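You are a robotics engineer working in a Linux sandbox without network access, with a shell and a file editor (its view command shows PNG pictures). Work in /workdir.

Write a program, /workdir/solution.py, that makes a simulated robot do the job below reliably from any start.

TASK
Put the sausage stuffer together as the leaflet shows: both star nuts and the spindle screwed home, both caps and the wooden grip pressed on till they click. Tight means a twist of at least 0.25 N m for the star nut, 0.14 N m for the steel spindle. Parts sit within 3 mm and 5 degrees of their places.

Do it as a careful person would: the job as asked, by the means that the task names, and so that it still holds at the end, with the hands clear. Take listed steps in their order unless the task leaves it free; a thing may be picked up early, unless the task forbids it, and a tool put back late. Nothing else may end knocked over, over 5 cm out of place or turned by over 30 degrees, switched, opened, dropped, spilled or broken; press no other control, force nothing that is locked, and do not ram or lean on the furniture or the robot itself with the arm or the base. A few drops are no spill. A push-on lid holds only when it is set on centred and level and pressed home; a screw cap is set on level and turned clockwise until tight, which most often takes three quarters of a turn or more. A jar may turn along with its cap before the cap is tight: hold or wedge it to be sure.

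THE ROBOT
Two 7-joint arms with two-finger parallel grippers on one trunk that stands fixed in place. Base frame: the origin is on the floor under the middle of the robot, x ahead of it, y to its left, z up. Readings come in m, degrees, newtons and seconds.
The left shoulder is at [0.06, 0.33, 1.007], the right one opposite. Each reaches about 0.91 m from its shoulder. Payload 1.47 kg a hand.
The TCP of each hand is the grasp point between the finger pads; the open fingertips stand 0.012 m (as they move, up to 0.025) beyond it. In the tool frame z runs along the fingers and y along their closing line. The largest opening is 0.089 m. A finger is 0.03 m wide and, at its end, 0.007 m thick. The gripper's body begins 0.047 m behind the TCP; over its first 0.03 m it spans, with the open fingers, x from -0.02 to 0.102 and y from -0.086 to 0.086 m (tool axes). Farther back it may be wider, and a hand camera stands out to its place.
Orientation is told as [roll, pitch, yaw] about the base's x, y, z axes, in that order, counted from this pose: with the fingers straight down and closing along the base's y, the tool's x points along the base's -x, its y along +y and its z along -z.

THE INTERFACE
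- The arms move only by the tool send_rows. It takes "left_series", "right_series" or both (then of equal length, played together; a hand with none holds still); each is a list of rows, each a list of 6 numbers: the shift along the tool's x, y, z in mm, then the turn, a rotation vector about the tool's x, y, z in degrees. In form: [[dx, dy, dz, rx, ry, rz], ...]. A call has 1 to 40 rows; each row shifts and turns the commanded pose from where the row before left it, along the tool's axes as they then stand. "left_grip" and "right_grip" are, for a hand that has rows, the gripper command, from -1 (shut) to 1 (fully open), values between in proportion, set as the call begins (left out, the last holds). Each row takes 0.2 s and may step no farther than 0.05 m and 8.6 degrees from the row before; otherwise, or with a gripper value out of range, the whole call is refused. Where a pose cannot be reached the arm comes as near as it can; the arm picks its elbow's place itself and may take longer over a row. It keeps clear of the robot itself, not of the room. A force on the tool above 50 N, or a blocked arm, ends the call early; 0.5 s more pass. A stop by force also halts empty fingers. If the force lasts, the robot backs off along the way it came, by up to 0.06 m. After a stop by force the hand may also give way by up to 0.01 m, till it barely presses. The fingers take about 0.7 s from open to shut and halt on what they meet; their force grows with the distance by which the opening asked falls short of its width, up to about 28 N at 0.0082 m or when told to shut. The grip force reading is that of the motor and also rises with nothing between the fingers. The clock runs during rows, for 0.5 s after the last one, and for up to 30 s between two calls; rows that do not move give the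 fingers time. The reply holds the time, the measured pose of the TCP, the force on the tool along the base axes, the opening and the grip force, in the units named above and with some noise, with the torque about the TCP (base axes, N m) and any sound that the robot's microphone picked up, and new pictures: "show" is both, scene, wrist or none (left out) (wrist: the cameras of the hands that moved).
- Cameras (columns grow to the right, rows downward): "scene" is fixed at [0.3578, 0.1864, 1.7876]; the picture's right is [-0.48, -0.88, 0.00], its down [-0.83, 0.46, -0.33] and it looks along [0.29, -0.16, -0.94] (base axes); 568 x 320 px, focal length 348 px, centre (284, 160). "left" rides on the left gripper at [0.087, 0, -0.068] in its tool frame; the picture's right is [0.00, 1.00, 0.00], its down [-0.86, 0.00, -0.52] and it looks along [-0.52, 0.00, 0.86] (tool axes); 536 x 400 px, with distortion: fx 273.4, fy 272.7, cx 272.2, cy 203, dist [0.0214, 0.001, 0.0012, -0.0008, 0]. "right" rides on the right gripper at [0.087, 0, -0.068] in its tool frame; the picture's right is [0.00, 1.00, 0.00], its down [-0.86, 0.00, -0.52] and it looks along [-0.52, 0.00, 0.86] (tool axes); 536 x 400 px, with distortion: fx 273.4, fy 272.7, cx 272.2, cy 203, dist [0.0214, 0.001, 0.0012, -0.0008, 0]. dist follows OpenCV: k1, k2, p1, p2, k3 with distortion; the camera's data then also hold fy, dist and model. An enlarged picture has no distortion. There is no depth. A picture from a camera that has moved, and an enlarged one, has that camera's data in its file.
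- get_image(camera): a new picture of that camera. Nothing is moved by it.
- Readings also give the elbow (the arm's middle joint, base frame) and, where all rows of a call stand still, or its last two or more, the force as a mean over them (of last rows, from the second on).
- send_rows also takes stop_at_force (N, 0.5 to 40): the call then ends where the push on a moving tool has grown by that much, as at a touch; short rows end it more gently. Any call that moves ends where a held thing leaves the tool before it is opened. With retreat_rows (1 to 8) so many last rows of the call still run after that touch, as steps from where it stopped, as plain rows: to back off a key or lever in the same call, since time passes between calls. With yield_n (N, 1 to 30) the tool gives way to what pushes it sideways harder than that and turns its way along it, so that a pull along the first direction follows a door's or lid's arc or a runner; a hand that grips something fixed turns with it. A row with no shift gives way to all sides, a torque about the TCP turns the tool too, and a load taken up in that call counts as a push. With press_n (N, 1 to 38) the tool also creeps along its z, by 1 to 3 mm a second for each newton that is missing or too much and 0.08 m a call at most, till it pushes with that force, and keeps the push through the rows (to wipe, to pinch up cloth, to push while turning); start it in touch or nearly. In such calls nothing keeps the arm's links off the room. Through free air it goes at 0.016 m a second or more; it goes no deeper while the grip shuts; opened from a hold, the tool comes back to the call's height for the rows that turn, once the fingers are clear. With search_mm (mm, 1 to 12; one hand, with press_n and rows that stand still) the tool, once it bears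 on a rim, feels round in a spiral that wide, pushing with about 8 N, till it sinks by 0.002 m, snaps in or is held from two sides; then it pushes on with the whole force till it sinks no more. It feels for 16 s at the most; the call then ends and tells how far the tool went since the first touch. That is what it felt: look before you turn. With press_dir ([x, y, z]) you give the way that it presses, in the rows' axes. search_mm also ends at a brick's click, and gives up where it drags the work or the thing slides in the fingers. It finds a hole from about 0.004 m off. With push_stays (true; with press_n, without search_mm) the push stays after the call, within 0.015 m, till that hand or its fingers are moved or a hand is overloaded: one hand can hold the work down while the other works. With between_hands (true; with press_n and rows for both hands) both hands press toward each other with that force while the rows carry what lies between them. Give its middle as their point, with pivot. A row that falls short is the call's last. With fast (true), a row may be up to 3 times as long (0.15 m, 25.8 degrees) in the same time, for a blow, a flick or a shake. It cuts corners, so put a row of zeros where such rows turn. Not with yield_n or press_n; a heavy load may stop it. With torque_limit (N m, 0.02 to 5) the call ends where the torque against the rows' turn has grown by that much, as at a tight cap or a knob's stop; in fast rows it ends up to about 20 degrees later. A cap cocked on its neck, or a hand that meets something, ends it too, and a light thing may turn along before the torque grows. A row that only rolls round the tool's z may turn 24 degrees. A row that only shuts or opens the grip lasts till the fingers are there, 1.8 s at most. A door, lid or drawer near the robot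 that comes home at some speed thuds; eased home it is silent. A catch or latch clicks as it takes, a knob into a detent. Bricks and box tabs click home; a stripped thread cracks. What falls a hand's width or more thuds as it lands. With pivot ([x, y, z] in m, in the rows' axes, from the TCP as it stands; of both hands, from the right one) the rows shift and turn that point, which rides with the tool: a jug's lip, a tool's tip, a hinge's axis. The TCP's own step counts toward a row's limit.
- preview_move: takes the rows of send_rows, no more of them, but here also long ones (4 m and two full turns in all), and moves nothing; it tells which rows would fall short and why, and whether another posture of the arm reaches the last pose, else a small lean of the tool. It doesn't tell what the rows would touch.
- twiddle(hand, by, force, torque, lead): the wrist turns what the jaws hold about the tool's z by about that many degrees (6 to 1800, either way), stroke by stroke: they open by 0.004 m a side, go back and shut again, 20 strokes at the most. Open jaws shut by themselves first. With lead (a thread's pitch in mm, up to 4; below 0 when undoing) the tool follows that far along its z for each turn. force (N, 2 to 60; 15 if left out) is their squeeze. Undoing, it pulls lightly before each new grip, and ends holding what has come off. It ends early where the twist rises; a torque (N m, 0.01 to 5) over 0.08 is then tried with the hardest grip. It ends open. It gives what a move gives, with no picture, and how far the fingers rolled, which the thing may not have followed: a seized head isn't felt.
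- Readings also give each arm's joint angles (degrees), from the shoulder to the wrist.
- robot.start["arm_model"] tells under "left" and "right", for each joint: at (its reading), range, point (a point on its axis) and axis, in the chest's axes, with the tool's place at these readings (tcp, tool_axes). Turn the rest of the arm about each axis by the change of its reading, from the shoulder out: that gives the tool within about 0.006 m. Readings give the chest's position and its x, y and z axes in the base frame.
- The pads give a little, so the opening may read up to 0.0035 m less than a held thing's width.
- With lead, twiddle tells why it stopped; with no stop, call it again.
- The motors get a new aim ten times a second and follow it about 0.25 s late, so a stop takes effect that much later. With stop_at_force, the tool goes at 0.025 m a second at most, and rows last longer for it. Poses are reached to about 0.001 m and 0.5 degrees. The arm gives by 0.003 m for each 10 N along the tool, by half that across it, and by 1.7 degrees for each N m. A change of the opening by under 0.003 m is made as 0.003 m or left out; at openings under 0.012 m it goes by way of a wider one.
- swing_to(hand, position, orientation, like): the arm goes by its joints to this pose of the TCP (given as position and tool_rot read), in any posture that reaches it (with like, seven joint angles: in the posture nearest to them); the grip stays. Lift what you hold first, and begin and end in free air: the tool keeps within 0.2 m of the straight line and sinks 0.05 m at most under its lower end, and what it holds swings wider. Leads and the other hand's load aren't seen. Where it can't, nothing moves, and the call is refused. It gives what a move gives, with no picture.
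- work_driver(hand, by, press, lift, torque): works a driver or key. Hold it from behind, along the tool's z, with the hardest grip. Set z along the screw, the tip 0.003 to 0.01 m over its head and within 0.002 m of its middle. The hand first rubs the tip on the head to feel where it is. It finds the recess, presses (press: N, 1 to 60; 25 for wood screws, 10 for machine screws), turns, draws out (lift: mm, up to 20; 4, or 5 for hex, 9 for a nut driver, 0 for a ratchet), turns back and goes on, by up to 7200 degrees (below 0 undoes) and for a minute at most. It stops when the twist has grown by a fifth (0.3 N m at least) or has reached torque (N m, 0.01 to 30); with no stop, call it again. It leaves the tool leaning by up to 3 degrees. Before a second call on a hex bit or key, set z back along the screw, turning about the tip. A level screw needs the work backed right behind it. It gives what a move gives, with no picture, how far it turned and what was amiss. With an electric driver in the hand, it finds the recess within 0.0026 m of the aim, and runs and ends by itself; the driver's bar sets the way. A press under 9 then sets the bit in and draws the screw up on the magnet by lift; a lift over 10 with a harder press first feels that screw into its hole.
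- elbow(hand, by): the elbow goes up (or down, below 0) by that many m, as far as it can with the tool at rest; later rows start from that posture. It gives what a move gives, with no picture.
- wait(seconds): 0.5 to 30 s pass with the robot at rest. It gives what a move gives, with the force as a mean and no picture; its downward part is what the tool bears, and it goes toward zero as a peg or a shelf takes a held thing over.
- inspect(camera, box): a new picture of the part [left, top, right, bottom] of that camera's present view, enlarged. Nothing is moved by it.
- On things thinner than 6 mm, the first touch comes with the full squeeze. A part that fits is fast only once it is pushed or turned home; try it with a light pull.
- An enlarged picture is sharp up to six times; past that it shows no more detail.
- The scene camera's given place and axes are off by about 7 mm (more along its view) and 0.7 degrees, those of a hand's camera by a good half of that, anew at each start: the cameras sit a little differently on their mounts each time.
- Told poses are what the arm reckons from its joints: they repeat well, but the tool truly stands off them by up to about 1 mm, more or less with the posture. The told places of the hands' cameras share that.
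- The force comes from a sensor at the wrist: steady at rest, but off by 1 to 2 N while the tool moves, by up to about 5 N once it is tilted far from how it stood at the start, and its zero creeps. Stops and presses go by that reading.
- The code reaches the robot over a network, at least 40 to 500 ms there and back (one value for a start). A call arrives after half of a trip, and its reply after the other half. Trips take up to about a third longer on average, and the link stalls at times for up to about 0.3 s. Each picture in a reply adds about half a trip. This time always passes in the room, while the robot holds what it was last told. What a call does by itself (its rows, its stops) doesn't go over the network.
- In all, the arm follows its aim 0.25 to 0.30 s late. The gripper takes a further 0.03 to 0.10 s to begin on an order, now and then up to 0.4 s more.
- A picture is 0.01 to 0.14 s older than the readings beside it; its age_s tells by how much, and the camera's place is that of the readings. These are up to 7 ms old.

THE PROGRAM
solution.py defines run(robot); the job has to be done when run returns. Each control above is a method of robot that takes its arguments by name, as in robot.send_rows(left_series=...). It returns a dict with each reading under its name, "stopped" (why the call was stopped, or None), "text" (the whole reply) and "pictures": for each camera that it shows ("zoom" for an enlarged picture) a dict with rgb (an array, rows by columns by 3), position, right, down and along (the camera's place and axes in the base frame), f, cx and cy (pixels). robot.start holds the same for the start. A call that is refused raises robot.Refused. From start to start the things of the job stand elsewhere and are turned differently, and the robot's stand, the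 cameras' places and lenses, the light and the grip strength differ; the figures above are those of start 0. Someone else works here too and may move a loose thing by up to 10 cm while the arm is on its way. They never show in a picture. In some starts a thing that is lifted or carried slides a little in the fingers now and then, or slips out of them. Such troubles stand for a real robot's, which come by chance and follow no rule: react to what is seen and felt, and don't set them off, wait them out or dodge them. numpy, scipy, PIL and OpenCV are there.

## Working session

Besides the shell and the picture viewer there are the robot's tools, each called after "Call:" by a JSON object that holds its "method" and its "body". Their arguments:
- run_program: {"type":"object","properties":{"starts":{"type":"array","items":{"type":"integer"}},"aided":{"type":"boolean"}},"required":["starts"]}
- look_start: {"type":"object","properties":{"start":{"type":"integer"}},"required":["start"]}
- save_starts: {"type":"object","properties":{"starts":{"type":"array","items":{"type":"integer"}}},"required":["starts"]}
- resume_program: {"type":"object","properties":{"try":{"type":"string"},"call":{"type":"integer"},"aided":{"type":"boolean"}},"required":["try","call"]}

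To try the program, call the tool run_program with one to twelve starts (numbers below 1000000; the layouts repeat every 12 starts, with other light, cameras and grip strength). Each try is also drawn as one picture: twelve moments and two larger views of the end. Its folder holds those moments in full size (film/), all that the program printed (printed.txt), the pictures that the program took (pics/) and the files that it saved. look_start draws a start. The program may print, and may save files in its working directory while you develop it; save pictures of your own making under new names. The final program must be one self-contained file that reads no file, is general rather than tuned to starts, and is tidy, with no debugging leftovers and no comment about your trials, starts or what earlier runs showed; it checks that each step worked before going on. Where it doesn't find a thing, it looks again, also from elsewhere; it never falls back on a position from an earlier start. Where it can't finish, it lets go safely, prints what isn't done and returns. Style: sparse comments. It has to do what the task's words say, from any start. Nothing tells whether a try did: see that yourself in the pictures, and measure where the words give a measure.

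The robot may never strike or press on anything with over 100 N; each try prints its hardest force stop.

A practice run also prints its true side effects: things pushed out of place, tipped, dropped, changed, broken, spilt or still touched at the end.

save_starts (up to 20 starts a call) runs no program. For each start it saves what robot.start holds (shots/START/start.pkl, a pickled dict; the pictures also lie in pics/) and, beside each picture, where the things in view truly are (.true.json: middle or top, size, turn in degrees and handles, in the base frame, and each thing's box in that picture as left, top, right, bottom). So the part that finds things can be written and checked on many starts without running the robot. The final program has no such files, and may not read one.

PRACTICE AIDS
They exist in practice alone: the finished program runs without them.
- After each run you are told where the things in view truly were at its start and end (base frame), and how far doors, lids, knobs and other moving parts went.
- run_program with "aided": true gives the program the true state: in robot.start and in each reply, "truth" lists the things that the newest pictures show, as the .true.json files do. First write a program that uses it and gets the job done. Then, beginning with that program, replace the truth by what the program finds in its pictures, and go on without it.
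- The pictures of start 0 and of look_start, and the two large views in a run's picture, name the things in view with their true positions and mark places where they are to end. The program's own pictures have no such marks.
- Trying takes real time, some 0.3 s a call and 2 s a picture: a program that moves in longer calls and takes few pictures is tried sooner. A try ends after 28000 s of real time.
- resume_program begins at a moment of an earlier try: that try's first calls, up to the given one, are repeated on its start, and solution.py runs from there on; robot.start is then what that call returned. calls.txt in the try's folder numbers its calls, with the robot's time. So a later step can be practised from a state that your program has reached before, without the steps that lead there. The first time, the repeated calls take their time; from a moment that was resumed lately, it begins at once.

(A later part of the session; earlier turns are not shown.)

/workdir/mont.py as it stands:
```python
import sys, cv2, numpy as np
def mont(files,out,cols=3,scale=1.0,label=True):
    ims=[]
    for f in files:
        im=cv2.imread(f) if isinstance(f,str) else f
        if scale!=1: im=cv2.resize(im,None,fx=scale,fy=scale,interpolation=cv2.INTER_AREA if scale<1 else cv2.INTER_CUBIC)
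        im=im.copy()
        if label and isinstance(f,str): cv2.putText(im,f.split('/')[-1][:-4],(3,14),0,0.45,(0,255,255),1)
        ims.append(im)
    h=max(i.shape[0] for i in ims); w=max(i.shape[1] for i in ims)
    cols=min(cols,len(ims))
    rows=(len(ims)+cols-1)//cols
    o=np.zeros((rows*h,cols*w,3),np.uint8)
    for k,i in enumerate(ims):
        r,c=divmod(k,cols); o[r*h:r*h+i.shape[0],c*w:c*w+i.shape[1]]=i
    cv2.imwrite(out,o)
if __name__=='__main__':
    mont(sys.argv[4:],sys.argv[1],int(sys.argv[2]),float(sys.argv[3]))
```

```bash
cd /workdir && cat src/h_job.py
```

```text
# ---------------------------------------------------------------- the job

HIGH = 1.10
FIRM = 28
ATTEMPTS = 6
POKES = [(0, 0, 0)] * 2 + [(*reach * level(140 * k)[:2], (0, 3, -3)[k % 3]) for k, reach in enumerate(np.linspace(1.2, 3, 12))]


def find_bench(views):
    """The frame of the two blue boards, x away from the robot, or None if the views show too little of them."""
    places = raised(lattice(np.arange(-20, 220), np.arange(-220, 220)) * 0.005, BOARD_TOP)
    blue = np.any([(view.likeness("blue", places) > 0.3) & view.shows(places) for view in views], 0)
    blue = np.uint8(blue & (norm(places[:, :2]) > 0.4)).reshape(-1, 440)
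    for operation, radius in ((cv2.MORPH_OPEN, 1), (cv2.MORPH_CLOSE, 5), (cv2.MORPH_OPEN, 5)):
        blue = cv2.morphologyEx(blue, operation, disc(radius))
    if blue.sum() < 500:
        return None
    corners = raised(cv2.boxPoints(cv2.minAreaRect(np.float32(places[blue.ravel() > 0, :2]))), 0)
    side, middle = max(corners[1:3] - corners[:2], key=norm), corners.mean(0)
    return frame(Z, side * np.sign(np.cross(middle, side)[2]), middle) if 0.7 < norm(side) < 1.1 else None


class Job:
    def __init__(self, robot):
        self.robot, self.parts = robot, make_parts()
        self.arms = [Arm(robot, "right"), Arm(robot, "left")]
        self.bench = Bench(np.eye(4), self.parts)
        self.active = self.handled = None
        self.surveys = 0

    # ------------------------------------------------------------ moving about

    def use(self, arm):
        """Parks the other arm, or with None both."""
        if self.active not in (None, arm):
            self.travel(self.active, self.active.rest)
        self.active = arm

    def travel(self, arm, goal):
        """Goes to a pose over all that is in the way; if the posture has to change, by way of a swing high up."""
        planner, goal = Planner(self.bench, arm.held), arm.drawn_in(goal)
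        for swung in (False, True):
            if swung:
                height = HIGH + (arm.held.shape.radius if arm.held else 0)
                arm.climb(height - arm.aim[2, 3])
                upward = arm.upward(goal, height - goal[2, 3])
                postures = arm.follow(arm.solve(goal)[1][0], upward) or arm.solve(upward[-1])[1]
                arm.swing(upward[-1], postures[-1])
            path = planner.route(arm, goal, not swung)
            if path:
                arm.glide(*path)
                if alike(arm.tool, path[-1], 6, 3):
                    return
        raise Trouble(f"the {arm.side} arm found no way")

    def rise(self, arm):
        """Lifts the hand, with what it holds, clear of all that is under it."""
        arm.climb(max(Planner(self.bench, arm.held).headroom(arm, arm.aim), 0), length=0.01)

    # ------------------------------------------------------------ looking

    def begin(self):
        """Parks the arms, finds the boards and keeps the arms that reach them."""
        for arm in self.arms:
            arm.climb(HIGH - arm.aim[2, 3])
        for arm in sorted(self.arms, key=lambda arm: -arm.tool[1, 3] * arm.shoulder[1]):
            self.travel(arm, arm.rest)
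        picture = self.robot.get_image(camera="scene")["pictures"]["scene"]
        views = [View(picture, camera_of(picture))]
        for arm, bearing in product(self.arms, (-25, 10, 45)):
            if find_bench(views) is None:
                self.use(arm)
                spot = arm.shoulder * [1, 1, 0] + 0.58 * level(bearing * np.sign(arm.shoulder[1])) + TABLE * Z
                self.travel(arm, self.vantage(arm, spot, 0))
                views.append(arm.view_of(*arm.panorama()))
        origin = find_bench(views)
        if origin is None:
            raise Trouble("the boards were not found")
        self.bench = Bench(origin, self.parts)
        distances = [norm((arm.shoulder - origin[:3, 3])[:2]) for arm in self.arms]
        self.arms = [arm for arm, distance in zip(self.arms, distances) if distance <= max(0.8, min(distances))]

    def vantage(self, arm, spot, roll, height=0.43):
        """A tool pose from which the hand's camera looks down on the spot."""
        ways = lattice(np.arange(0, 360, 20), [1, 10, 20, 30, 40], [0, 180])
        looks = level(ways[:, 0]) * np.tan(np.radians(ways[:, 1:2])) - Z
        poses = [frame(look, level(heading(self.bench.origin[:3, 0]) + roll + flip), spot - height * look) @ inv(MOUNT)
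                 for look, flip in zip(looks, ways[:, 2])]
        return poses[np.argmin(arm.solve(np.array(poses))[0] + (ways[:, 1] / 20) ** 2)]

    def panoramas(self):
        """Views of the whole bench, from other vantages each time."""
        self.surveys += 1
        sign, views = (-1) ** self.surveys, []
        width = 0.4 + 0.05 * ((self.surveys - 1) // 2 % 3)
        stations = zip([0.02, -0.04, 0.09, -0.04, 0.09, 0.0][::sign], np.linspace(-width, width, 6), [20, -20, 0, 20, 0, -20])
        for arm, share in zip(self.arms, np.array_split(list(stations), len(self.arms))):
            self.use(arm)
            shots = []
            for x, y, roll in share:
                self.travel(arm, self.vantage(arm, apply(self.bench.origin, np.array([x, y, TABLE])), roll * sign))
                arm.jaws(OPEN)
                shots.append(arm.panorama())
            arm.calibrate([picture for picture, _ in shots])
            views += [arm.view_of(*shot) for shot in shots]
            arm.gains = np.median([view.gains for view in views[-len(shots):]], 0)
        return views

    def survey(self):
        if not self.bench.boards:
            self.begin()
        for _ in range(2):
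            self.bench.update(self.panoramas())
            if all(part.place is not None for part in self.parts) and all(arm.calibrated for arm in self.arms):
                break

    def approach(self, arm, part, goal, afresh=False):
        """Brings the hand, or what it holds, to hover at a pose in a part's frame, and measures the part from two sides."""
        views, cloud = [], part.shape.cloud
        near = cloud[norm((cloud - goal[:3, 3])[:, :2]) < 0.06]
        for lift, aside, points in ((0.04, 0.09 if afresh else 0.045, cloud), (0, 0, cloud if afresh or not len(near) else near)):
            T = Planner(self.bench, arm.held).beside(arm, lifted(part.pose @ goal @ inv(arm.hold), lift), aside)
            self.travel(arm, arm.backed(T, apply(part.pose, points)))
            if arm.held:
                self.measure_hold(arm)
            views.append(arm.look(apply(part.pose, points)))
            self.measure(part, views, afresh)
        if not afresh and norm((arm.aim @ arm.hold - part.pose @ goal)[:2, 3]) > 0.015:
            self.travel(arm, part.pose @ goal @ inv(arm.hold))

    def examine(self, part):
        """Takes a close look at a loose part."""
        spot = apply(part.pose, part.shape.middle)
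        arm = min(self.arms, key=lambda arm: norm(spot - arm.shoulder) - 0.05 * (arm is self.active))
        self.use(arm)
        self.approach(arm, part, inv(part.pose) @ self.vantage(arm, spot, 0, 0.19 + part.shape.radius / 2), afresh=True)

    def measure(self, part, views, afresh=False):
        """Corrects the pose of a part from close views; afresh, it also tries the other ways it could lie."""
        if afresh and len(views) == 1:
            return
        bench, T, span = self.bench, part.pose, np.arange(-6, 6.1, 1) * MM
        others = bench.others(part, self.active.held)
        screens = others + bench.group(part, T)[1:]
        starts = [T, scan([(part.shape, T)], lattice(span, span, [0]), views, screens)[1] @ T]
        if afresh:
            fits = [bench.rated(part, T, views, others, 0.7 * FOUND) for T in starts]
            support, T = max([*fits, bench.seek(part, views, 0.7 * FOUND)], key=first)
        else:
            firmness = leeway([1, 1, 0.05], [0.05, 0.05, 3]) if part.parent else leeway([3, 3, 0.05], [0.05, 0.05, 5])
            support, T = max((bench.fitted(part, T, views, firmness, others) for T in starts), key=first)
        if support > (0 if afresh else SEEN):
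            each = [bench.fitted(part, T, [view], leeway([0.5] * 3, [0.05] * 3), others, reaches=(1.2, 0.7))[0]
                    for view in views if len(view.edges([(part.shape, T)], screens)[0]) > 25]
            if len(each) < 2 or each[1] > each[0] / 2:
                part.place = inv(part.parent.pose) @ T if part.parent else T
                return
        if len(views) > 1 or support < SEEN / 2:
            raise Trouble(f"the {part.name} is not where it was", part)

    def measure_hold(self, arm):
        """Corrects where the part sits between the fingers, also if it has slid or swung there."""
        part, T, span = arm.held, arm.tool @ arm.hold, np.arange(-30, 30.1, 1.5) * MM
        views, screens = [arm.look(apply(T, part.shape.cloud), 0.02)], self.bench.others(part)
        views[0].screens.pop()
        offsets = lattice(span, [0], span) @ arm.tool[:3, :3].T
        offsets = offsets[(offsets[:, 2] < 0.013) & (norm(offsets[:, :2]) < 0.013)]
        swung = [arm.tool @ turn(Y, swing) @ arm.hold for swing in range(-24, 25, 4)]
        _, motion, slid = max(((*scan(self.bench.group(part, S), offsets, views, screens), S) for S in swung), key=first)
        (support, T), (slid_support, slid) = (
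            refine(self.bench.group(part, start), views, leeway([slack, 0.3, slack], [0.7, 3, 1.5], arm.tool), screens, sway=0.0005)
            for start, slack in ((T, 0.6), (motion @ slid, 4)))
        if max(support, slid_support) < 1.3 * SEEN:
            raise Trouble(f"the {part.name} is not in the fingers as it was")
        arm.hold = inv(arm.tool) @ (slid if slid_support > support + 0.08 else T)

    def check(self, arm, part):
        """Makes sure by sight that a fitted part is down on its seat, and notes how it is turned there."""
        home, views = part.host.pose @ part.seat, []
        for aside in (0.04, -0.08, 0):
            points = apply(home, part.shape.cloud)
            if len(arm.sighted(arm.tool, points)[0]) < len(points) / 4:
                self.travel(arm, arm.backed(arm.aim, points))
            views.append(arm.look(points))
            support, T = self.bench.seated(part, views)
            if support > 1.3 * SEEN and T[2, 3] - home[2, 3] < 3.5 * MM and len(views) > bool(part.thread):
                return part.lodge(T, 0)
            self.travel(arm, lifted(arm.aim, 0.02) @ shift(Y * aside))
        part.parent, part.place, part.fast = None, T, part.fast and part.clicks
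        raise Trouble(f"the {part.name} is not down on its seat")

    # ------------------------------------------------------------ handling

    def hover(self, part, move):
        """Brings the hand just above a tool pose on a part."""
        arm, grasps = move.arm, move.grasps
        if arm is None:
            raise Trouble(f"no hand reaches the {part.name}")
        self.use(arm)
        arm.jaws(grasps.opening * MM)
        clear = Planner(self.bench).clearing(apply(part.pose @ move.grasp, hand_points(grasps.width, grasps.opening)))
        self.approach(arm, part, inv(part.pose) @ lifted(part.pose @ move.grasp, clear))
        arm.glide(lifted(part.pose @ move.grasp, clear))

    def straddle(self, part, move):
        self.hover(part, move)
        self.handled = part
        move.arm.glide(part.pose @ move.grasp, length=3 * MM, stop_at_force=8)
        move.arm.room = move.grasps.opening * MM

    def grip(self, part, move):
        move.arm.jaws(0)
        if not -4.5 < move.arm.width / MM - move.grasps.width < 2:
            move.arm.settle()
        if not -4.5 < move.arm.width / MM - move.grasps.width < 2:
            raise Trouble(f"the {part.name} was not gripped", part)

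    def pick(self, part, move):
        arm = move.arm
        self.straddle(part, move)
        self.grip(part, move)
        arm.settle()
        arm.take(part, inv(move.grasp))
        arm.glide(lifted(arm.aim, 0.025), length=5 * MM, stop_at_force=14)
        self.measure_hold(arm)
        if not alike(inv(arm.hold), move.grasp, 8, 15):
            raise Trouble(f"the {part.name} slid in the fingers")

    def release(self, arm):
        arm.take(None)
        arm.jaws(arm.room)
        arm.room = None
        self.rise(arm)

    def set_down(self, arm, T):
        self.travel(arm, lifted(T, 0.03) @ inv(arm.hold))
        with suppress(Trouble):
            self.measure_hold(arm)
        if arm.held:
            arm.move(*(lifted(T, height * MM) @ inv(arm.hold) for height in (25, -8)), length=1.5 * MM, stop_at_force=3)
            arm.held.place = T
        self.release(arm)

    def let_go(self):
        """After a mishap: sets down what is in the hand and lifts the hand clear."""
        arm = self.active
        if arm and arm.held:
            self.rise(arm)
            self.set_down(arm, Planner(self.bench, arm.held).parking(arm))
        elif arm and arm.room:
            self.release(arm)
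        elif arm:
            self.rise(arm)

    def carry(self, part, relay):
        self.pick(part, relay.move)
        self.set_down(relay.move.arm, relay.stop)
        self.examine(part)

    def make_steady(self, part):
        """Moves a part that is to be pressed on to a level place, unless it stands on its whole foot."""
        self.examine(part)
        if not self.bench.steady(part):
            self.carry(part, Planner(self.bench, part).relay(self.arms, part, lambda source: 0.0))

    def plan(self, part):
        """Chooses a free seat for a part and the move there. The part may first be set down elsewhere or turned over."""
        taken = [other.place[:3, 3] for other in self.parts if other.name == part.name and other.parent]
        seats = np.array([seat for seat in part.seats if all(norm(seat[:3, 3] - spot) > 0.02 for spot in taken)])
        extra, planner = part.bias * (np.arange(len(seats)) > 0), Planner(self.bench, part)

        def direct(source):
            return planner.choose(self.arms, part, source, part.host.pose @ seats, part.entry, extra, part.first_turn)

        def averted(source):
            return source[:3, 2] @ unit((source[:3, 3] - np.mean([arm.shoulder for arm in self.arms], 0)) * [1, 1, 0])

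        def onward(source):
            return min(direct(source).cost, 20 + angle(source[:3, 2], Z) / 6 + 3 * max(averted(source), 0))

        for relays_left in (3, 2, 1, 0):
            if part.shape is TUBE and averted(part.pose) > 0.2:
                part.place = part.pose @ turn(X, 180, TUBE.middle)
            move = direct(part.pose)
            relay = planner.relay(self.arms, part, onward) if relays_left and move.cost > 7 else Relay()
            if relay.cost + 2 >= move.cost:
                part.seat = seats[move.index or 0]
                return move
            self.carry(part, relay)

    # ------------------------------------------------------------ fitting

    def offer(self, move, part):
        """Brings the held part just above the mouth of its seat, as the hand's camera sees both."""
        arm, host = move.arm, part.host
        self.approach(arm, host, lifted(part.seat, part.entry + 0.015))
        goal, hand = host.pose @ part.seat @ inv(arm.hold), hand_points(move.grasps.width, move.grasps.opening)
        if not alike(inv(arm.hold), move.grasp, 4, 7) and np.isinf(Planner(self.bench, part).cost(arm, goal, hand)):
            raise Trouble(f"the {part.name} has slid too far in the fingers")
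        arm.move(*(lifted(goal, part.entry + above * MM) for above in (12, 5)), length=5 * MM, stop_at_force=8)

    def lower(self, arm, T, short):
        """Sinks the held part till it is at most `short` above a pose, poking about where it last made headway."""
        count, lowest = 0, arm.held.entry
        while count < len(POKES):
            if count in (2, 8):
                self.measure_hold(arm)
            x, y, spin = POKES[count]
            goal = shift(mm(x, y, 0)) @ turn(Z, spin, T[:3, 3]) @ T @ inv(arm.hold)
            if x or y:
                arm.glide(at_height(goal, arm.tool[2, 3] + 3 * MM))
            arm.move(lifted(goal, short - 6 * MM), length=2 * MM, stop_at_force=4, yield_n=2)
            count, miss = count + 1, (arm.tool @ arm.hold - T)[:3, 3]
            if miss[2] < short:
                return
            if miss[2] < lowest - 2.5 * MM:
                count, lowest, T = 0, miss[2], shift(miss * [1, 1, 0]) @ T
                arm.glide(at_height(T @ inv(arm.hold), arm.tool[2, 3]))
        raise Trouble(f"the {arm.held.name} did not go in")

    def press(self, arm, tare):
        """Pushes down, harder and harder and giving way to the sides, till a click is heard. Gives the last push."""
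        start, deepest = arm.aim, arm.tool[2, 3] - 8 * MM
        for _ in range(25):
            push = arm.force - tare
            if arm.clicked or push[2] > FIRM or arm.tool[2, 3] < deepest:
                break
            arm.run([shift(mm(*0.4 * push[:2], -2)) @ arm.aim])
        arm.glide(at_height(start, arm.tool[2, 3]), length=5 * MM)
        return push[2]

    def holds_fast(self, arm):
        """Tries the gripped part with a light pull."""
        start, was = arm.aim, arm.tool[2, 3]
        arm.glide(at_height(start, was + 3.5 * MM))
        fast = arm.tool[2, 3] - was < 1.5 * MM
        arm.glide(at_height(start, was))
        return fast

    def start_thread(self, arm, part, T):
        """Gives the held part its first turn, so that it stays on its thread."""
        for _ in range(3):
            start = lifted(arm.aim, -1.5 * MM)
            arm.run([turn(Z, -spin, T[:3, 3]) @ start for spin in range(0, part.first_turn + 1, 6)], torque_limit=0.3)
            if self.holds_fast(arm):
                return
            arm.glide(*(turn(Z, -spin, T[:3, 3]) @ lifted(start, 6 * MM) for spin in range(part.first_turn, -1, -6)))
            self.lower(arm, T, part.thread.length + MM)
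        raise Trouble(f"the thread of the {part.name} did not take")

    def insert(self, arm, part):
        T, tare = part.host.pose @ part.seat, arm.force
        arm.clicked = False
        self.lower(arm, T, part.proud + 2.5 * MM)
        if part.first_turn:
            self.start_thread(arm, part, T)
        if part.clicks:
            self.press(arm, tare)
        part.fast = part.clicks and arm.clicked
        part.lodge(T @ turn(Z, -part.first_turn), 0 if part.fast else part.proud)
        self.release(arm)

    def push_home(self, part):
        """Presses on the top of a part with the shut fingertips. One that bears the full push is home already."""
        move = Planner(self.bench, part).touch(self.arms, part)
        self.hover(part, move)
        arm, tare = move.arm, move.arm.force
        arm.clicked = False
        arm.move(lifted(part.pose @ move.grasp, -2 * MM), length=2 * MM, stop_at_force=4)
        part.fast = self.press(arm, tare) > FIRM or arm.clicked
        self.rise(arm)
        if not part.fast:
            part.parent, part.place = None, part.pose
            raise Trouble(f"the {part.name} did not click")

    def tighten(self, arm, path, axis, torque):
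        """Turns on step by step till the twist, read at rest, reaches the torque twice."""
        reached = 0
        for T in path:
            arm.glide(T)
            reached += arm.twist(axis) > torque
            if reached == 2:
                break
        return reached == 2

    def screw(self, part):
        """Turns a part that sits on its thread clockwise, stroke by stroke, till it is down and tight."""
        _, pitch, torque = part.thread
        short = part.place[2, 3] - part.seats[0][2, 3]
        planner = Planner(self.bench, part)
        moves = {stroke: planner.choose(self.arms, part, part.pose, lifted(part.pose, -short)[None], short, stroke=stroke)
                 for stroke in (30, 60, 120, 180, 240)}
        stroke, move = min(moves.items(), key=lambda item: item[1].cost + 240 / item[0])
        self.straddle(part, move)
        arm, axis = move.arm, part.pose[:3, 3]
        start, stops = lifted(arm.aim, -short), 0
        while stroke > 30 and not arm.follow(arm.q, [turn(Z, -spin, axis) @ arm.aim for spin in range(0, stroke + 1, 5)]):
            stroke -= 15
        for _ in range(int((1.3 * short + 2 * MM) / pitch * 360 / stroke) + 6):
            tare, free = arm.twist(axis), arm.force
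            self.grip(part, move)
            push = arm.force - free
            spins = np.linspace(0, stroke, stroke // (4 if stops or short < 1.5 * MM else 8) + 2)
            drops = np.minimum(pitch * spins / 360, short) + MM
            path = [turn(Z, -spin, axis) @ lifted(start, short - drop) for spin, drop in zip(spins, drops)]
            if stops % 2:
                part.fast = self.tighten(arm, path[1:12], axis, tare + torque * max(1.6 - 0.1 * stops, 1.1))
                stops += 1
            elif arm.run(path, torque_limit=torque + 0.03):
                stops += 1
            else:
                drift = (push + arm.force - free) * mm(0.1, 0.1, 0)
                axis, start, stops = axis + drift, shift(drift) @ start, 0
            spin = (heading(start[:3, 1]) - heading(arm.tool[:3, 1]) + 20) % 360 - 20
            short = 0.0 if part.fast else max(short - pitch * spin / 360, 0)
            part.place = at_height(part.place, part.seats[0][2, 3] + short) @ turn(Z, -spin)
            if part.fast:
                return self.release(arm)
            arm.jaws(arm.room)
            back = np.linspace(spin, 0, int(abs(spin) / 16) + 2)
            arm.glide(*(turn(Z, -spin, axis) @ lifted(start, short) for spin in back), degrees=20, fast=True)
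        raise Trouble(f"the {part.name} did not come tight")

    def fit(self, part):
        for needed in (part, part.host.root):
            if needed.place is None:
                raise Trouble(f"the {needed.name} was not found")
        if not part.parent:
            if part.host.grasps and not part.host.parent:
                self.make_steady(part.host)
            self.examine(part)
            if part.fell_home:
                part.lodge(part.pose, part.proud)
        if not part.parent:
            move = self.plan(part)
            self.pick(part, move)
            self.offer(move, part)
            self.insert(move.arm, part)
        if part.thread and not part.fast:
            self.screw(part)
        if part.clicks and not part.fast:
            self.push_home(part)
        self.check(self.active, part)

    def assemble(self):
        """Fits the parts in order, looking over the bench anew after each mishap. Gives those that are left."""
        left, mishaps = self.parts[1:], 0
        while left and mishaps < ATTEMPTS:
            try:
                if mishaps or not self.surveys:
                    self.let_go()
                    self.survey()
                self.fit(left[0])
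                left, mishaps = left[1:], 0
            except (Trouble, self.robot.Refused) as trouble:
                print(f"Looking again: {trouble}")
                mishaps += 1
                self.bench.doubt(getattr(trouble, "part", None))
                if self.handled:
                    self.handled.upset = True
        for step in (self.let_go, lambda: self.use(None)):
            with suppress(Trouble, self.robot.Refused):
                step()
        return left


def run(robot):
    left = Job(robot).assemble()
    print("Not fitted: " + ", ".join(part.name for part in left) if left else "The stuffer is put together.")
```

```bash
cd /workdir && cat build.py exp/dev.py exp/dry.py exp/t6.py ed.py lg.sh
```

```text
"""build.py [final] [until=NAME] [resume=RUN:CALL] [trial=FILE]"""
import sys,glob,os
o=dict((a.split('=')+[1])[:2] for a in sys.argv[1:])
s=''.join(open(f).read().strip('\n')+'\n\n\n' for f in sorted(glob.glob('/workdir/src/*.py'))).rstrip()+'\n'
if 'final' not in o:
    r=o.get('resume') and glob.glob('/workdir/runs/%s*/**/ck%s.pkl'%tuple(o['resume'].split(':')),recursive=True)[0]
    s+=f"\nUNTIL={o.get('until')!r};RESUME={r!r};JOB=None;MOST={o.get('most',4)}\n"+open('/workdir/exp/dev.py').read()+(open(o['trial']).read() if 'trial' in o else '')
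open('/workdir/solution.py','w').write(s);os.system(r'python3 /workdir/check.py /workdir/solution.py | grep -v "UNDEFINED trial\|UNDEFINED prepare"')

# ---- development harness (not part of the final program)
import pickle, time, traceback
np.set_printoptions(precision=1, suppress=True, linewidth=220, legacy='1.25')
OUT = open('out.txt', 'w'); RAW = open('raw.txt', 'w'); T0 = time.time()
NAMES = dict(base='stuffer base', canister='filled canister', piston='white piston', crossbar='green crossbar', handwheel='black handwheel', nozzle='white nozzle', nut='star nut', tube='spacer tube', spindle='steel spindle', red='red wheel cap', vent='yellow vent cap', grip='wooden grip')
def P(*a): print(*a, file=OUT, flush=True)
class Spy:
    def __init__(s, r, n=0): s.r, s.n, s.start, s.Refused, s.truth, s.last = r, n, r.start, r.Refused, [], None
    def __getattr__(s, k):
        def f(**kw):
            s.n += 1
            rep = getattr(s.r, k)(**kw); s.last = rep
            if rep.get('truth'): s.truth = rep['truth'] + [u for u in s.truth if not any(u['name'] == w['name'] and (u['name'] not in ('star nut', 'spacer tube') or norm(np.subtract(u['centre'], w['centre'])) < .015) for w in rep['truth'])][:40]
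            if k not in ('inspect', 'get_image'):
                a = JOB.active.side if JOB.active else 'left'
                o = {q.replace(a + '_', ''): (len(v) if 'series' in q else np.round(v, 2).tolist() if not isinstance(v, (str, bool)) else v) for q, v in kw.items()}
                print(s.n, k, o, f"t{rep['clock']:.0f}", np.array(rep[a + '_position']) * 1e3, 'F', np.array(rep[a + '_force']), 'Mz', rep[a + '_torque'][2], 'w', round(rep[a + '_gripper_width'] * 1e3, 1), 'g', rep[a + '_grasp_force'], (rep['stopped'] or '').split(';')[0].replace('stopped in ', '').replace('the force on the tool changed by as much as was asked', 'TOUCH'), {q: v for q, v in rep.items() if not q.startswith(('left', 'right', 'chest', 'stopped')) and q not in ('clock', 'stopped', 'text', 'pictures', 'truth')} or '', file=RAW, flush=True)
            return rep
        return f
def err(part, T, least=0):
    c = apply(T, part.shape.middle); name = next(v for k, v in NAMES.items() if k in part.name)
    us = [u for u in JOB.robot.truth if u['name'] == name]
    if not us: return ''
    u = min(us, key=lambda u: norm(c - u['centre']))
    if norm(c - u['centre']) < least * MM: return ''
    return f"err {(c - u['centre']) * 1e3} tilt {angle(T[:3, 2], Z):.1f}/{u['tilt']} yaw {heading(T[:3, 0]):.1f}/{u['yaw']:.0f}"
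SUP = [0]; CHK = [0, None]; _refine = refine
def refine(*a, **k):
    r = _refine(*a, **k); SUP[0] = r[0]; CHK[:] = max(CHK, r, key=first); return r
REC = [0]; DONE = []
def state(): return dict(places=[(p.parent is not None, p.place) for p in JOB.parts], arms=[(a.side, a.mount, a.aim, a.tool, a.width, a.held and JOB.parts.index(a.held), a.hold) for a in JOB.arms], q=JOB.active and JOB.active.q, fast=[p.fast for p in JOB.parts], seat=[p.seat for p in JOB.parts], more=[(a.mount_support, a.held_width, a.room) for a in JOB.arms], gains=[a.gains for a in JOB.arms], done=list(DONE), active=JOB.active and JOB.active.side, surveys=JOB.surveys, n=JOB.robot.n)
def record(tag, part, views, before):
    REC[0] += 1
    pickle.dump(dict(part=JOB.parts.index(part), before=before, after=state(), truth=JOB.robot.truth, views=[(dict(rgb=v.rgb, f=v.f, cx=v.centre[0] + .5, cy=v.centre[1] + .5), v.camera, v.screens[0][1], v.w) for v in views]), open(f'r{REC[0]:03d}_{tag}.pkl', 'wb'))
    return f'r{REC[0]}'
def checkpoint(name, **more):
    b = JOB.bench
    pickle.dump(dict(state(), bench={k: v for k, v in vars(b).items() if k not in ('parts', 'places')}, **more), open(f'ck{JOB.robot.n}.pkl', 'wb')); P(f'== ck {JOB.robot.n} {name} [{time.time() - T0:.0f}s]')
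def wrap(cls, name):
    def deco(f):
        old = getattr(cls, name); setattr(cls, name, lambda *a, **k: f(old, *a, **k))
    return deco
LASTV = []; ALLV = []
@wrap(Arm, 'view_of')
def _(old, a, *x):
    v = old(a, *x); v.w = a.width; LASTV[:] = [v]; ALLV[:] = [None] * len(ALLV[:-3]) + ALLV[-3:] + [v]; return v
@wrap(Arm, 'calibrate')
def _(old, a, *x):
    r = old(a, *x); d = inv(MOUNT) @ a.mount; P('mount', a.side, d[:3, 3] * 1e3, rotvec(d) * 1e3, f'{SUP[0]:.2f}'); return r
@wrap(Bench, 'update')
def _(old, b, views):
    s = state(); r = old(b, views); P('survey', record('survey', JOB.parts[0], views, s), 'missing', [p.name for p in JOB.parts if p.place is None], 'off', [(p.name, e) for p in JOB.parts if not p.parent and p.place is not None for e in [err(p, p.pose, 4)] if e]); return r
@wrap(Job, 'measure')
def _(old, j, part, views, *x, **k):
    s, T = state(), part.pose; CHK[0] = 0
    try: return old(j, part, views, *x, **k)
    finally: len(views) > 1 and P('  see', part.name, record('see', part, views, s), f'{CHK[0]:.2f} {SUP[0]:.2f}', (part.pose - T)[:3, 3] * 1e3, err(part, part.pose))
@wrap(Job, 'measure_hold')
def _(old, j, arm, *x, **k):
    s, H, part = state(), arm.hold, arm.held; CHK[0] = 0
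    try: return old(j, arm, *x, **k)
    finally: P('  hold', record('hold', part, LASTV, s), f'{CHK[0]:.2f} w{arm.width * 1e3:.1f}', (apply(arm.hold, part.shape.middle) - apply(H, part.shape.middle)) * 1e3, np.degrees(rotvec(arm.hold @ inv(H))), err(part, arm.tool @ arm.hold))
@wrap(Job, 'check')
def _(old, j, arm, part, *x, **k):
    s, r, n = state(), None, len(ALLV)
    CHK[:] = 0, part.pose; T = part.pose
    try: r = old(j, arm, part, *x, **k); return r
    finally: P(' over', part.name, record('over', part, ALLV[n:], s), f'views {len(ALLV) - n} sup {CHK[0]:.2f} dz {(CHK[1][2, 3] - T[2, 3]) * 1e3:.1f}', err(part, part.pose))
@wrap(Job, 'pick')
def _(old, j, part, m):
    if m.arm: P(' pick', part.name, m.arm.side, f'cost {m.cost:.1f} tilt {angle((part.pose @ m.grasp)[:3, 2], -Z):.0f} call {j.robot.n}')
    return old(j, part, m)
@wrap(Job, 'insert')
def _(old, j, arm, part):
    checkpoint('insert ' + part.name, insert=1); return old(j, arm, part)
@wrap(Job, 'lower')
def _(old, j, arm, T, *x):
    n = j.robot.n
    try: return old(j, arm, T, *x)
    finally: P(' lower calls', n, j.robot.n - n, 'off', (arm.tool @ arm.hold - T)[:3, 3] * 1e3)
for _n in ('press', 'holds_fast', 'screw', 'tighten', 'push_home', 'set_down', 'let_go'):
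    @wrap(Job, _n)
    def _(old, j, *x, _n=_n):
        n = j.robot.n; r = old(j, *x); j.robot.n > n and P(' ' + _n, n, j.robot.n - n, '' if r is None else r); return r
@wrap(Job, 'fit')
def _(old, j, part):
    if j.parts.index(part) in DONE: return
    checkpoint('fit ' + part.name)
    if part.name == UNTIL: raise SystemError('until')
    try: old(j, part)
    except (Trouble, j.robot.Refused) as e:
        P('TROUBLE', e, where(e)); checkpoint('trouble', trouble=1); TROUBLES.append(e)
        if len(TROUBLES) > MOST: raise SystemError('troubles')
        raise
    DONE.append(j.parts.index(part))
TROUBLES = []
PATHS = []
@wrap(Arm, 'run')
def _(old, a, path, *x, **k):
    q, T = a.q, a.aim
    r = old(a, path, *x, **k)
    if len(path) > 3:
        PATHS.append((a.side, q, T, np.array(path), a.q, a.tool))
        if not r and not alike(a.tool, path[-1], 6, 3): P(' SHORT', a.robot.n, gap(a.tool, path[-1]), np.degrees(a.q), a.robot.last['text'][:200])
    return r
@wrap(Arm, 'swing')
def _(old, a, *x):
    n = a.robot.n; old(a, *x); P(' swing', a.side, n, a.robot.n - n, alike(a.tool, x[0], 5, 3))
def where(e): return ' < '.join(f'{f.name}:{f.lineno}' for f in traceback.extract_tb(e.__traceback__)[::-1] if f.name not in ('_', '<lambda>'))
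def run(robot):
    global JOB
    JOB = None; spy = Spy(robot); JOB = j = Job(spy)
    try:
        if RESUME:
            d = pickle.load(open(RESUME, 'rb')); spy.n = d['n']; j.bench = Bench(d['bench']['origin'], j.parts); vars(j.bench).update(d['bench']); j.surveys = d['surveys']
            for p, (fitted, T) in zip(j.parts, d['places']): p.parent, p.place = p.host if fitted else None, T
            j.arms = [a for a in j.arms if a.side in [x[0] for x in d['arms']]]
            for a, (side, a.mount, a.aim, was, _, held, a.hold) in zip(j.arms, d['arms']):
                a.aim = a.tool @ inv(was) @ a.aim
                a.held = held and j.parts[held]
                if side == d['active']: j.active = a
            DONE[:] = d['done']
            for p, p.fast, p.seat in zip(j.parts, d['fast'], d.get('seat', [None] * 20)): pass
            for a, (a.mount_support, a.held_width, a.room) in zip(j.arms, d['more']): pass
            for a, a.gains in zip(j.arms, d.get('gains', [1., 1.])): pass
            if 'prepare' in globals(): prepare(j)
            if 'trial' in globals(): return trial(j, d.get('insert'))
            if d.get('insert'): j.insert(j.active, j.active.held)
            if d.get('trouble'): j.let_go(); j.survey()
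        left = j.assemble(); P('LEFT', [p.name for p in left]); print('left', [p.name for p in left])
    except Exception as e:
        P(repr(e), where(e)); checkpoint('crash')
    pickle.dump(PATHS, open('paths.pkl', 'wb'))
    import resource; P(f'end call {spy.n} [{time.time() - T0:.0f}s, cpu {time.process_time():.0f}s, {resource.getrusage(0).ru_maxrss // 1024} MB]')
"""kinematic dry run: dry.py layout[:seed] ...   (seed: one loose thing is moved by up to 10 cm)"""
exec(open('/workdir/exp/off.py').read())
import traceback
cv2.setNumThreads(1)
LOG=[];S=dict(rows=0)
def note(t):
    if t not in LOG[-2:]: LOG.append(t)
def run_(a,path,opening=None,**o):
    if opening is not None: a.width=opening if opening else (S['w']*MM if a.room else 0)
    if not len(path): return None
    ps=np.array([a.aim,*path]);k=3 if o.get('fast') else 1
    assert all(gap(A,B)[0]<=.05*k and gap(A,B)[1]<=8.6*k for A,B in zip(ps,ps[1:])),'row too long'
    S['rows']+=len(path)+3.5
    if opening is None and S.get('strokes',0)<6:
        q=a.follow(a.q,path);fn=[f.name for f in traceback.extract_stack() if f.filename.endswith('h_job.py')][-1]
        if q is None:
            c,q,_=a.solve(np.array(path));note(f'!SHORT({fn}{"" if np.isfinite(c).all() else " far"})');q=q[np.isfinite(c)]
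        if len(q): a.q=q[-1]
        if J.bench.boards:
            pl=Planner(J.bench,a.held,S.get('part') if a.room or fn in('straddle','rise','push_home') else None);d=pl.sunk(pl.heights,apply(np.array(path),hand_points(*[round(a.width/MM)]*2))).max()
            if d>0: note(f'!HIT({fn} {d*1e3:.0f})')
    a.aim=a.tool=path[-1]
    if o.get('torque_limit') and not a.held:
        S['strokes']=S.get('strokes',0)+1
        if S['part'].place[2,3]-S['part'].seats[0][2,3]<1e-5: note(f"x{S.pop('strokes')}");return 'torque'
def call_(a,c,position,orientation,like):
    a.aim=a.tool=pose(Rotation.from_euler('xyz',orientation,degrees=True).as_matrix()@DOWN,position);a.q=np.radians(like)*a.signs;note('swing');return dict(stopped=None)
Arm.run,Arm.call,Arm.settle=run_,call_,lambda a:None
Arm.look=lambda *a:0;Job.measure=Job.measure_hold=Job.check=lambda *a:None
Job.press=Job.holds_fast=Job.tighten=lambda *a:True
Job.lower=lambda j,a,T,short:a.move(lifted(T,short-2.5*MM)@inv(a.hold))
Job.survey=lambda j:setattr(j,'surveys',1)
def wrap(cls,name,f):
    old=getattr(cls,name);setattr(cls,name,lambda *a,**k:f(old,*a,**k))
def tilt(T): return f'{angle(T[:3,2],-Z):.0f}'
def _h(old,j,p,m):
    if m.arm: S['w']=m.grasps.width;S['part']=p;note(f'{m.arm.side[0]}{m.cost:.1f} t{tilt(p.pose@m.grasp)}')
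    return old(j,p,m)
def _f(old,j,p):
    t=time.time();LOG.append('|'+p.name[:4])
    try: old(j,p)
    except Trouble as e:
        note(f'!!{e}');a=j.active
        if not p.parent: p.parent,p.place=p.host,[s for s in p.seats if not any(o.parent and o.name==p.name and gap(o.place,s)[0]<.02 for o in j.parts)][0]
        if a: a.held=a.room=None
    if time.time()-t>25: note(f'({time.time()-t:.0f}s)')
def _s(old,j,a,T):
    note('set'+tilt(T@inv(a.hold)));j.travel(a,lifted(T,.015)@inv(a.hold));a.move(T@inv(a.hold));a.held.place=T;j.release(a)
wrap(Job,'hover',_h);wrap(Job,'fit',_f);wrap(Job,'insert',lambda old,j,a,*x:(note('in'+tilt(a.aim)),old(j,a,*x)));wrap(Job,'set_down',_s)
def job(s):
    global J
    class R: start=pickle.load(open(f'/workdir/shots/{s}/start.pkl','rb'));Refused=KeyError
    J=Job(R);J.bench=bench(s,J.parts);J.bench.misses=[];J.arms=[a for a in J.arms if norm((a.shoulder-J.bench.origin[:3,3])[:2])<.8]
    for a in J.arms: a.aim=a.tool=a.rest;a.q=a.solve(a.rest)[1][0]
    return J
if __name__=='__main__':
  for arg in sys.argv[1:]:
    s=int(arg.split(':')[0]);job(s);LOG.clear();S['rows']=0;t=time.time()
    J.assemble();print(arg,*LOG,f"|| sim {S['rows']*.2:.0f}s cpu {time.time()-t:.0f}s",flush=True)
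exec(open('/workdir/exp/off.py').read())
cv2.setNumThreads(1)
RES=[];_r=Bench.rated
def rated(b,p,*a):
    r=_r(b,p,*a);RES.append((p,*r));return r
Bench.rated=rated
for a in sys.argv[1:]:
    if a.isdigit() and len(a)<3: s=int(a);vs,log=load(s);b=Bench(origin(s),make_parts())
    else:
        f=sorted(glob.glob(f'/workdir/runs/{a}/r*_survey.pkl'))[0];b,_,vs,d=rec(0,f);s=int(a.split('start')[1])%12;b=Bench(b.origin,make_parts())
    tr=truth(s);t=time.time();RES.clear()
    b.update(vs);E=[];txt=''
    for p in b.parts:
        R=sorted([r[1:] for r in RES if r[0] is p],key=lambda r:-r[0]) or [(0,None)]
        if p.place is None: txt+=f' {p.name} NOT FOUND {R[0][0]:.2f};';continue
        c=apply(p.pose,p.shape.middle);u=min(tr[tname(p)],key=lambda u:norm(c-u['centre']));e=(c-u['centre'])*1e3;E.append(e)
        alt=[r[0] for r in R if min(norm(apply(r[1],p.shape.middle)-w['centre']) for w in tr[tname(p)])>.008]
        tilt=angle(p.pose[:3,2],Z);tilt=abs(tilt-90) if 'noz' in p.name else tilt;yaw=(heading(p.pose[:3,0])-u['yaw']+180)%360-180
        txt+=f' {p.name[:4]} {R[0][0]:.2f}'.replace('0.','.')+(f'/{max(alt):.2f}'.replace('0.','.') if alt and max(alt)>.08 else '')
        if norm(e-np.median(E,0))>1.8 or abs(tilt-u['tilt'])>2.5 or (p.folds==1 and abs(yaw)>3): txt+=f" <<{e.round(1)} tilt {tilt:.0f}/{u['tilt']} yaw {yaw:.0f}>>"
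        txt+=';'
    print(a,'bias',np.median(E,0).round(1),'leaflet',(b.fixed[300:,:]>.9).any(),f'{time.time()-t:.0f}s',txt,flush=True)
    h=b.heights(b.others());cv2.imwrite(f'v/h{s}.png',cv2.applyColorMap(np.uint8(255*np.sqrt(np.clip((h-.72)/.3,0,1)))[::-1,::-1],cv2.COLORMAP_TURBO))
    pickle.dump(dict(bench={k:v for k,v in vars(b).items() if k not in('parts','places')},places=[p.place for p in b.parts]),open(f'data/b{s}.pkl','wb'))
def sub(f,*pairs):
    f='/workdir/'+f;s=open(f).read()
    for a,b in zip(pairs[::2],pairs[1::2]):
        assert s.count(a)==1,(s.count(a),a)
        s=s.replace(a,b)
    open(f,'w').write(s)
def method(f,text):
    """replaces (or appends before marker) the def with the same name"""
    import re
    f='/workdir/'+f;s=open(f).read();text=text.strip('\n')+'\n';ind,name=re.match(r'( *)def (\w+)',text).groups()
    m=re.search(r'^%sdef %s\(.*?\n(?=\n+ {0,%d}\S|\n*\Z)'%(ind,name,len(ind)),s,re.S|re.M);assert m,name
    open(f,'w').write(s[:m.start()]+text+s[m.end():])
#!/bin/bash
# lg.sh [run-prefix] : out.txt (without see/hold lines unless V=1) and contact calls
for d in $(ls -d /workdir/runs/${1:-$(ls /workdir/runs | tail -1 | cut -c1-3)}*); do echo "## $(basename $d)"
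if [ -n "$V" ]; then cat $d/out.txt; else grep -v '^  see\|^  hold' $d/out.txt; fi
[ -n "$R" ] && grep "$R" $d/raw.txt | sed "s/send_rows //; s/'//g; s/stop_at_force/saf/; s/ (left hand)//; s/ (right hand)//" | cut -c1-330
done; true
```

```bash
cd /workdir && cat exp/off.py && ls runs | tail -32 && df -h /workdir | tail -1 && du -sh runs && cat exp/why.py
```

```text
import pickle,json,glob,sys,time,os
for f in sorted(glob.glob('/workdir/src/*.py')): exec(compile(open(f).read(),f,'exec'))
sys.path.insert(0,'/workdir')
from mont import mont
np.set_printoptions(precision=2,suppress=True,linewidth=200)
def truth(s):
    out={}
    for f in sorted(glob.glob(f'/workdir/shots/{s%12}/pics/*.true.json')):
        for t in json.load(open(f))['things']:
            l=out.setdefault(t['name'],[])
            if all(t['centre']!=u['centre'] for u in l): l.append(t)
    return out
def mkview(e,mount): return View(e['pic'],e['T']@mount,[(finger_shape(round(e['w']/MM/.4)*.4),e['T'])])
def calib(es):
    vs=[View(e['pic'],MOUNT) for e in es]
    g=lattice(np.arange(-15,15.1,1.5),np.arange(-15,15.1,1.5),np.arange(-28,28.1,2))@MOUNT[:3,:3].T*MM
    sc,T1=scan([(FINGER_EDGES,np.eye(4))],g,vs)
    sup,m=refine([(FINGER_EDGES,T1)],vs,leeway([10]*3,[1]*3),reaches=(1.5,1.5,1,1,.6,.6,.4,.4),sway=1e-5)
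    return inv(m)@MOUNT,sc,sup
NAMES=dict(base='stuffer base',canister='filled canister',piston='white piston',crossbar='green crossbar',handwheel='black handwheel',nozzle='white nozzle',nut='star nut',tube='spacer tube',spindle='steel spindle',red='red wheel cap',vent='yellow vent cap',grip='wooden grip')
def tname(p): return next(v for k,v in NAMES.items() if k in p.name)
def origin(s): return turn(Z,{3:45,11:45,5:-45}.get(s%12,0))+np.pad(np.array({3:[.4595,.4735],11:[.4595,.4735],5:[.5795,-.3535],0:[.66,.06]}.get(s%12,[.66,.11]))[:,None],((0,2),(3,0)))
def load(s):
    log=pickle.load(open(f'/workdir/data/s{s}.pkl','rb'));f=f'/workdir/data/m{s}.pkl'
    if not os.path.exists(f):
        pickle.dump({a:calib([e for e in log if e['tag']=='pan' and e['arm']==a])[0] for a in {e['arm'] for e in log if 'arm' in e}},open(f,'wb'))
    m=pickle.load(open(f,'rb'))
    return [mkview(e,m[e['arm']]) for e in log if e['tag']=='pan'],log
def draw(v,group,im=None,col=(0,255,0),screens=()):
    if im is None: im=v.rgb[:,:,::-1].copy()
    for x,y in v.pixels(v.edges(group,screens)[0]): cv2.circle(im,(int(x*8),int(y*8)),5,col,-1,cv2.LINE_AA,3)
    return im
def bench(s,parts=None):
    d=pickle.load(open(f'/workdir/data/b{s}.pkl','rb'));b=Bench(d['bench']['origin'],parts or make_parts());vars(b).update(d['bench'])
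    for p,p.place in zip(b.parts,d['places']): pass
    return b
def crop(v,group,r=70,k=3,screens=()):
    c=v.pixels(apply(group[0][1],group[0][0].middle));M=np.c_[k*np.eye(2),k*(r-c)];im=cv2.warpAffine(v.rgb[:,:,::-1],M,(2*r*k,2*r*k),flags=cv2.INTER_CUBIC)
    for x,y in (v.pixels(v.edges(group,screens,200)[0])-c+r)*k: cv2.circle(im,(int(x*8),int(y*8)),5,(0,255,0),-1,cv2.LINE_AA,3)
    return im

def fake_arms(s):
    class R: start=pickle.load(open(f'/workdir/shots/{s}/start.pkl','rb'))
    return [Arm(R,'left'),Arm(R,'right')]
def rec(run,n):
    """recorded measurement: bench (state before), part, views, record"""
    f=glob.glob(f'/workdir/runs/{run}*/r{n:03d}_*.pkl')[0] if isinstance(n,int) else n
    d=pickle.load(open(f,'rb'));cks=glob.glob(os.path.dirname(f)+'/ck*.pkl');s=int(os.path.dirname(f).split('start')[1])
    parts=PARTS;ck=pickle.load(open(cks[0],'rb'))['bench'] if cks else dict(origin=origin(s))
    b=Bench(ck['origin'],parts);vars(b).update(ck)
    for p,(fitted,T) in zip(parts,d['before']['places']): p.parent,p.place=p.host if fitted else None,T
    for p,p.seat in zip(parts,d['before'].get('seat',[None]*20)): pass
    a=[x for x in d['before']['arms'] if x[0]==d['before']['active']][0];d['held']=a[5] and parts[a[5]];d['hold']=a[6]
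    vs=[View(pic,cam,[(finger_shape(round(w/MM/.4)*.4),T)]+(b.group(d['held'],T@a[6]) if a[5] and 'hold' not in f else [])) for pic,cam,T,w in d['views']]
    if 'survey' not in f:
        key=os.path.dirname(f)
        if 'gains' in d['before']: GAINS[key]=d['before']['gains']
        if key not in GAINS:
            sv=sorted(glob.glob(key+'/r*_survey.pkl')) or sorted(glob.glob(f'/workdir/runs/*_start{s}/r*_survey.pkl'))
            GAINS[key]=[np.median(g,0) for g in np.array_split([balance(v[0]['rgb']) for v in pickle.load(open(sv[0],'rb'))['views']],len(d['before']['arms']))]
        for v in vs: v.gains=GAINS[key][[x[0] for x in d['before']['arms']].index(a[0])]
    return b,parts[d['part']],vs,d
GAINS={}
PARTS=make_parts()
def sheet(ims,cols=3,f='/workdir/v/a.png',size=(536,400)):
    ims=[cv2.resize(i,size,interpolation=cv2.INTER_AREA) for i in ims];ims+=[ims[0]*0]*(-len(ims)%cols)
    cv2.imwrite(f,np.vstack([np.hstack(ims[i:i+cols]) for i in range(0,len(ims),cols)]))
017_start4
018_start4
019_start4
020_start4
021_start4
022_start4
023_start4
024_start4
025_start4
026_start121
026_start126
026_start129
026_start130
026_start131
027_start132
027_start133
027_start134
027_start135
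027_start136
027_start137
027_start138
027_start139
027_start140
027_start141
027_start142
027_start143
028_start148
028_start149
028_start151
028_start152
028_start153
028_start154
/dev/vda        252G  7.1G   75G   9% /
5.5G	runs
__name__='x';exec(open('/workdir/exp/dry.py').read())
s,i=map(int,sys.argv[1:3]);job(s);p=J.parts[i]
for q in J.parts[1:i]: q.parent,q.place=q.host,[s for s in q.seats if not any(o.parent and o.name==q.name and gap(o.place,s)[0]<.02 for o in J.parts)][0]
pl=Planner(J.bench,p);print(p.name,p.pose[:3,3]*1e3,p.pose[:3,2],'host',p.host.pose[:3,3]*1e3,heading(p.host.pose[:3,0]))
cloud=apply(p.pose,p.shape.cloud)
for a in J.arms:
  for g in p.grasps:
    hand=hand_points(g.width,g.opening);pk=pl.cost(a,p.pose@g.poses,hand,.04);u=np.flatnonzero(np.isfinite(pk))
    ok=[k for k in u if pl.fits(cloud,g,p.pose@g.poses[k])]
    def D(k): G=g.poses[k];return f'{angle(G[:3,2],-Z):.0f}/{G[2,3]*1e3:.0f}'
    print(a.side,'pick',len(u),'fits',len(ok),sorted({D(k) for k in ok}))
    pc=pl.cost(a,(p.host.pose@p.seats)[:,None]@g.poses[:len(g.poses)//(24 if not p.folds else 4)],hand,p.entry+.015).min(0)
    print(' place',sorted({D(k) for k in np.flatnonzero(np.isfinite(pc))}))
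```

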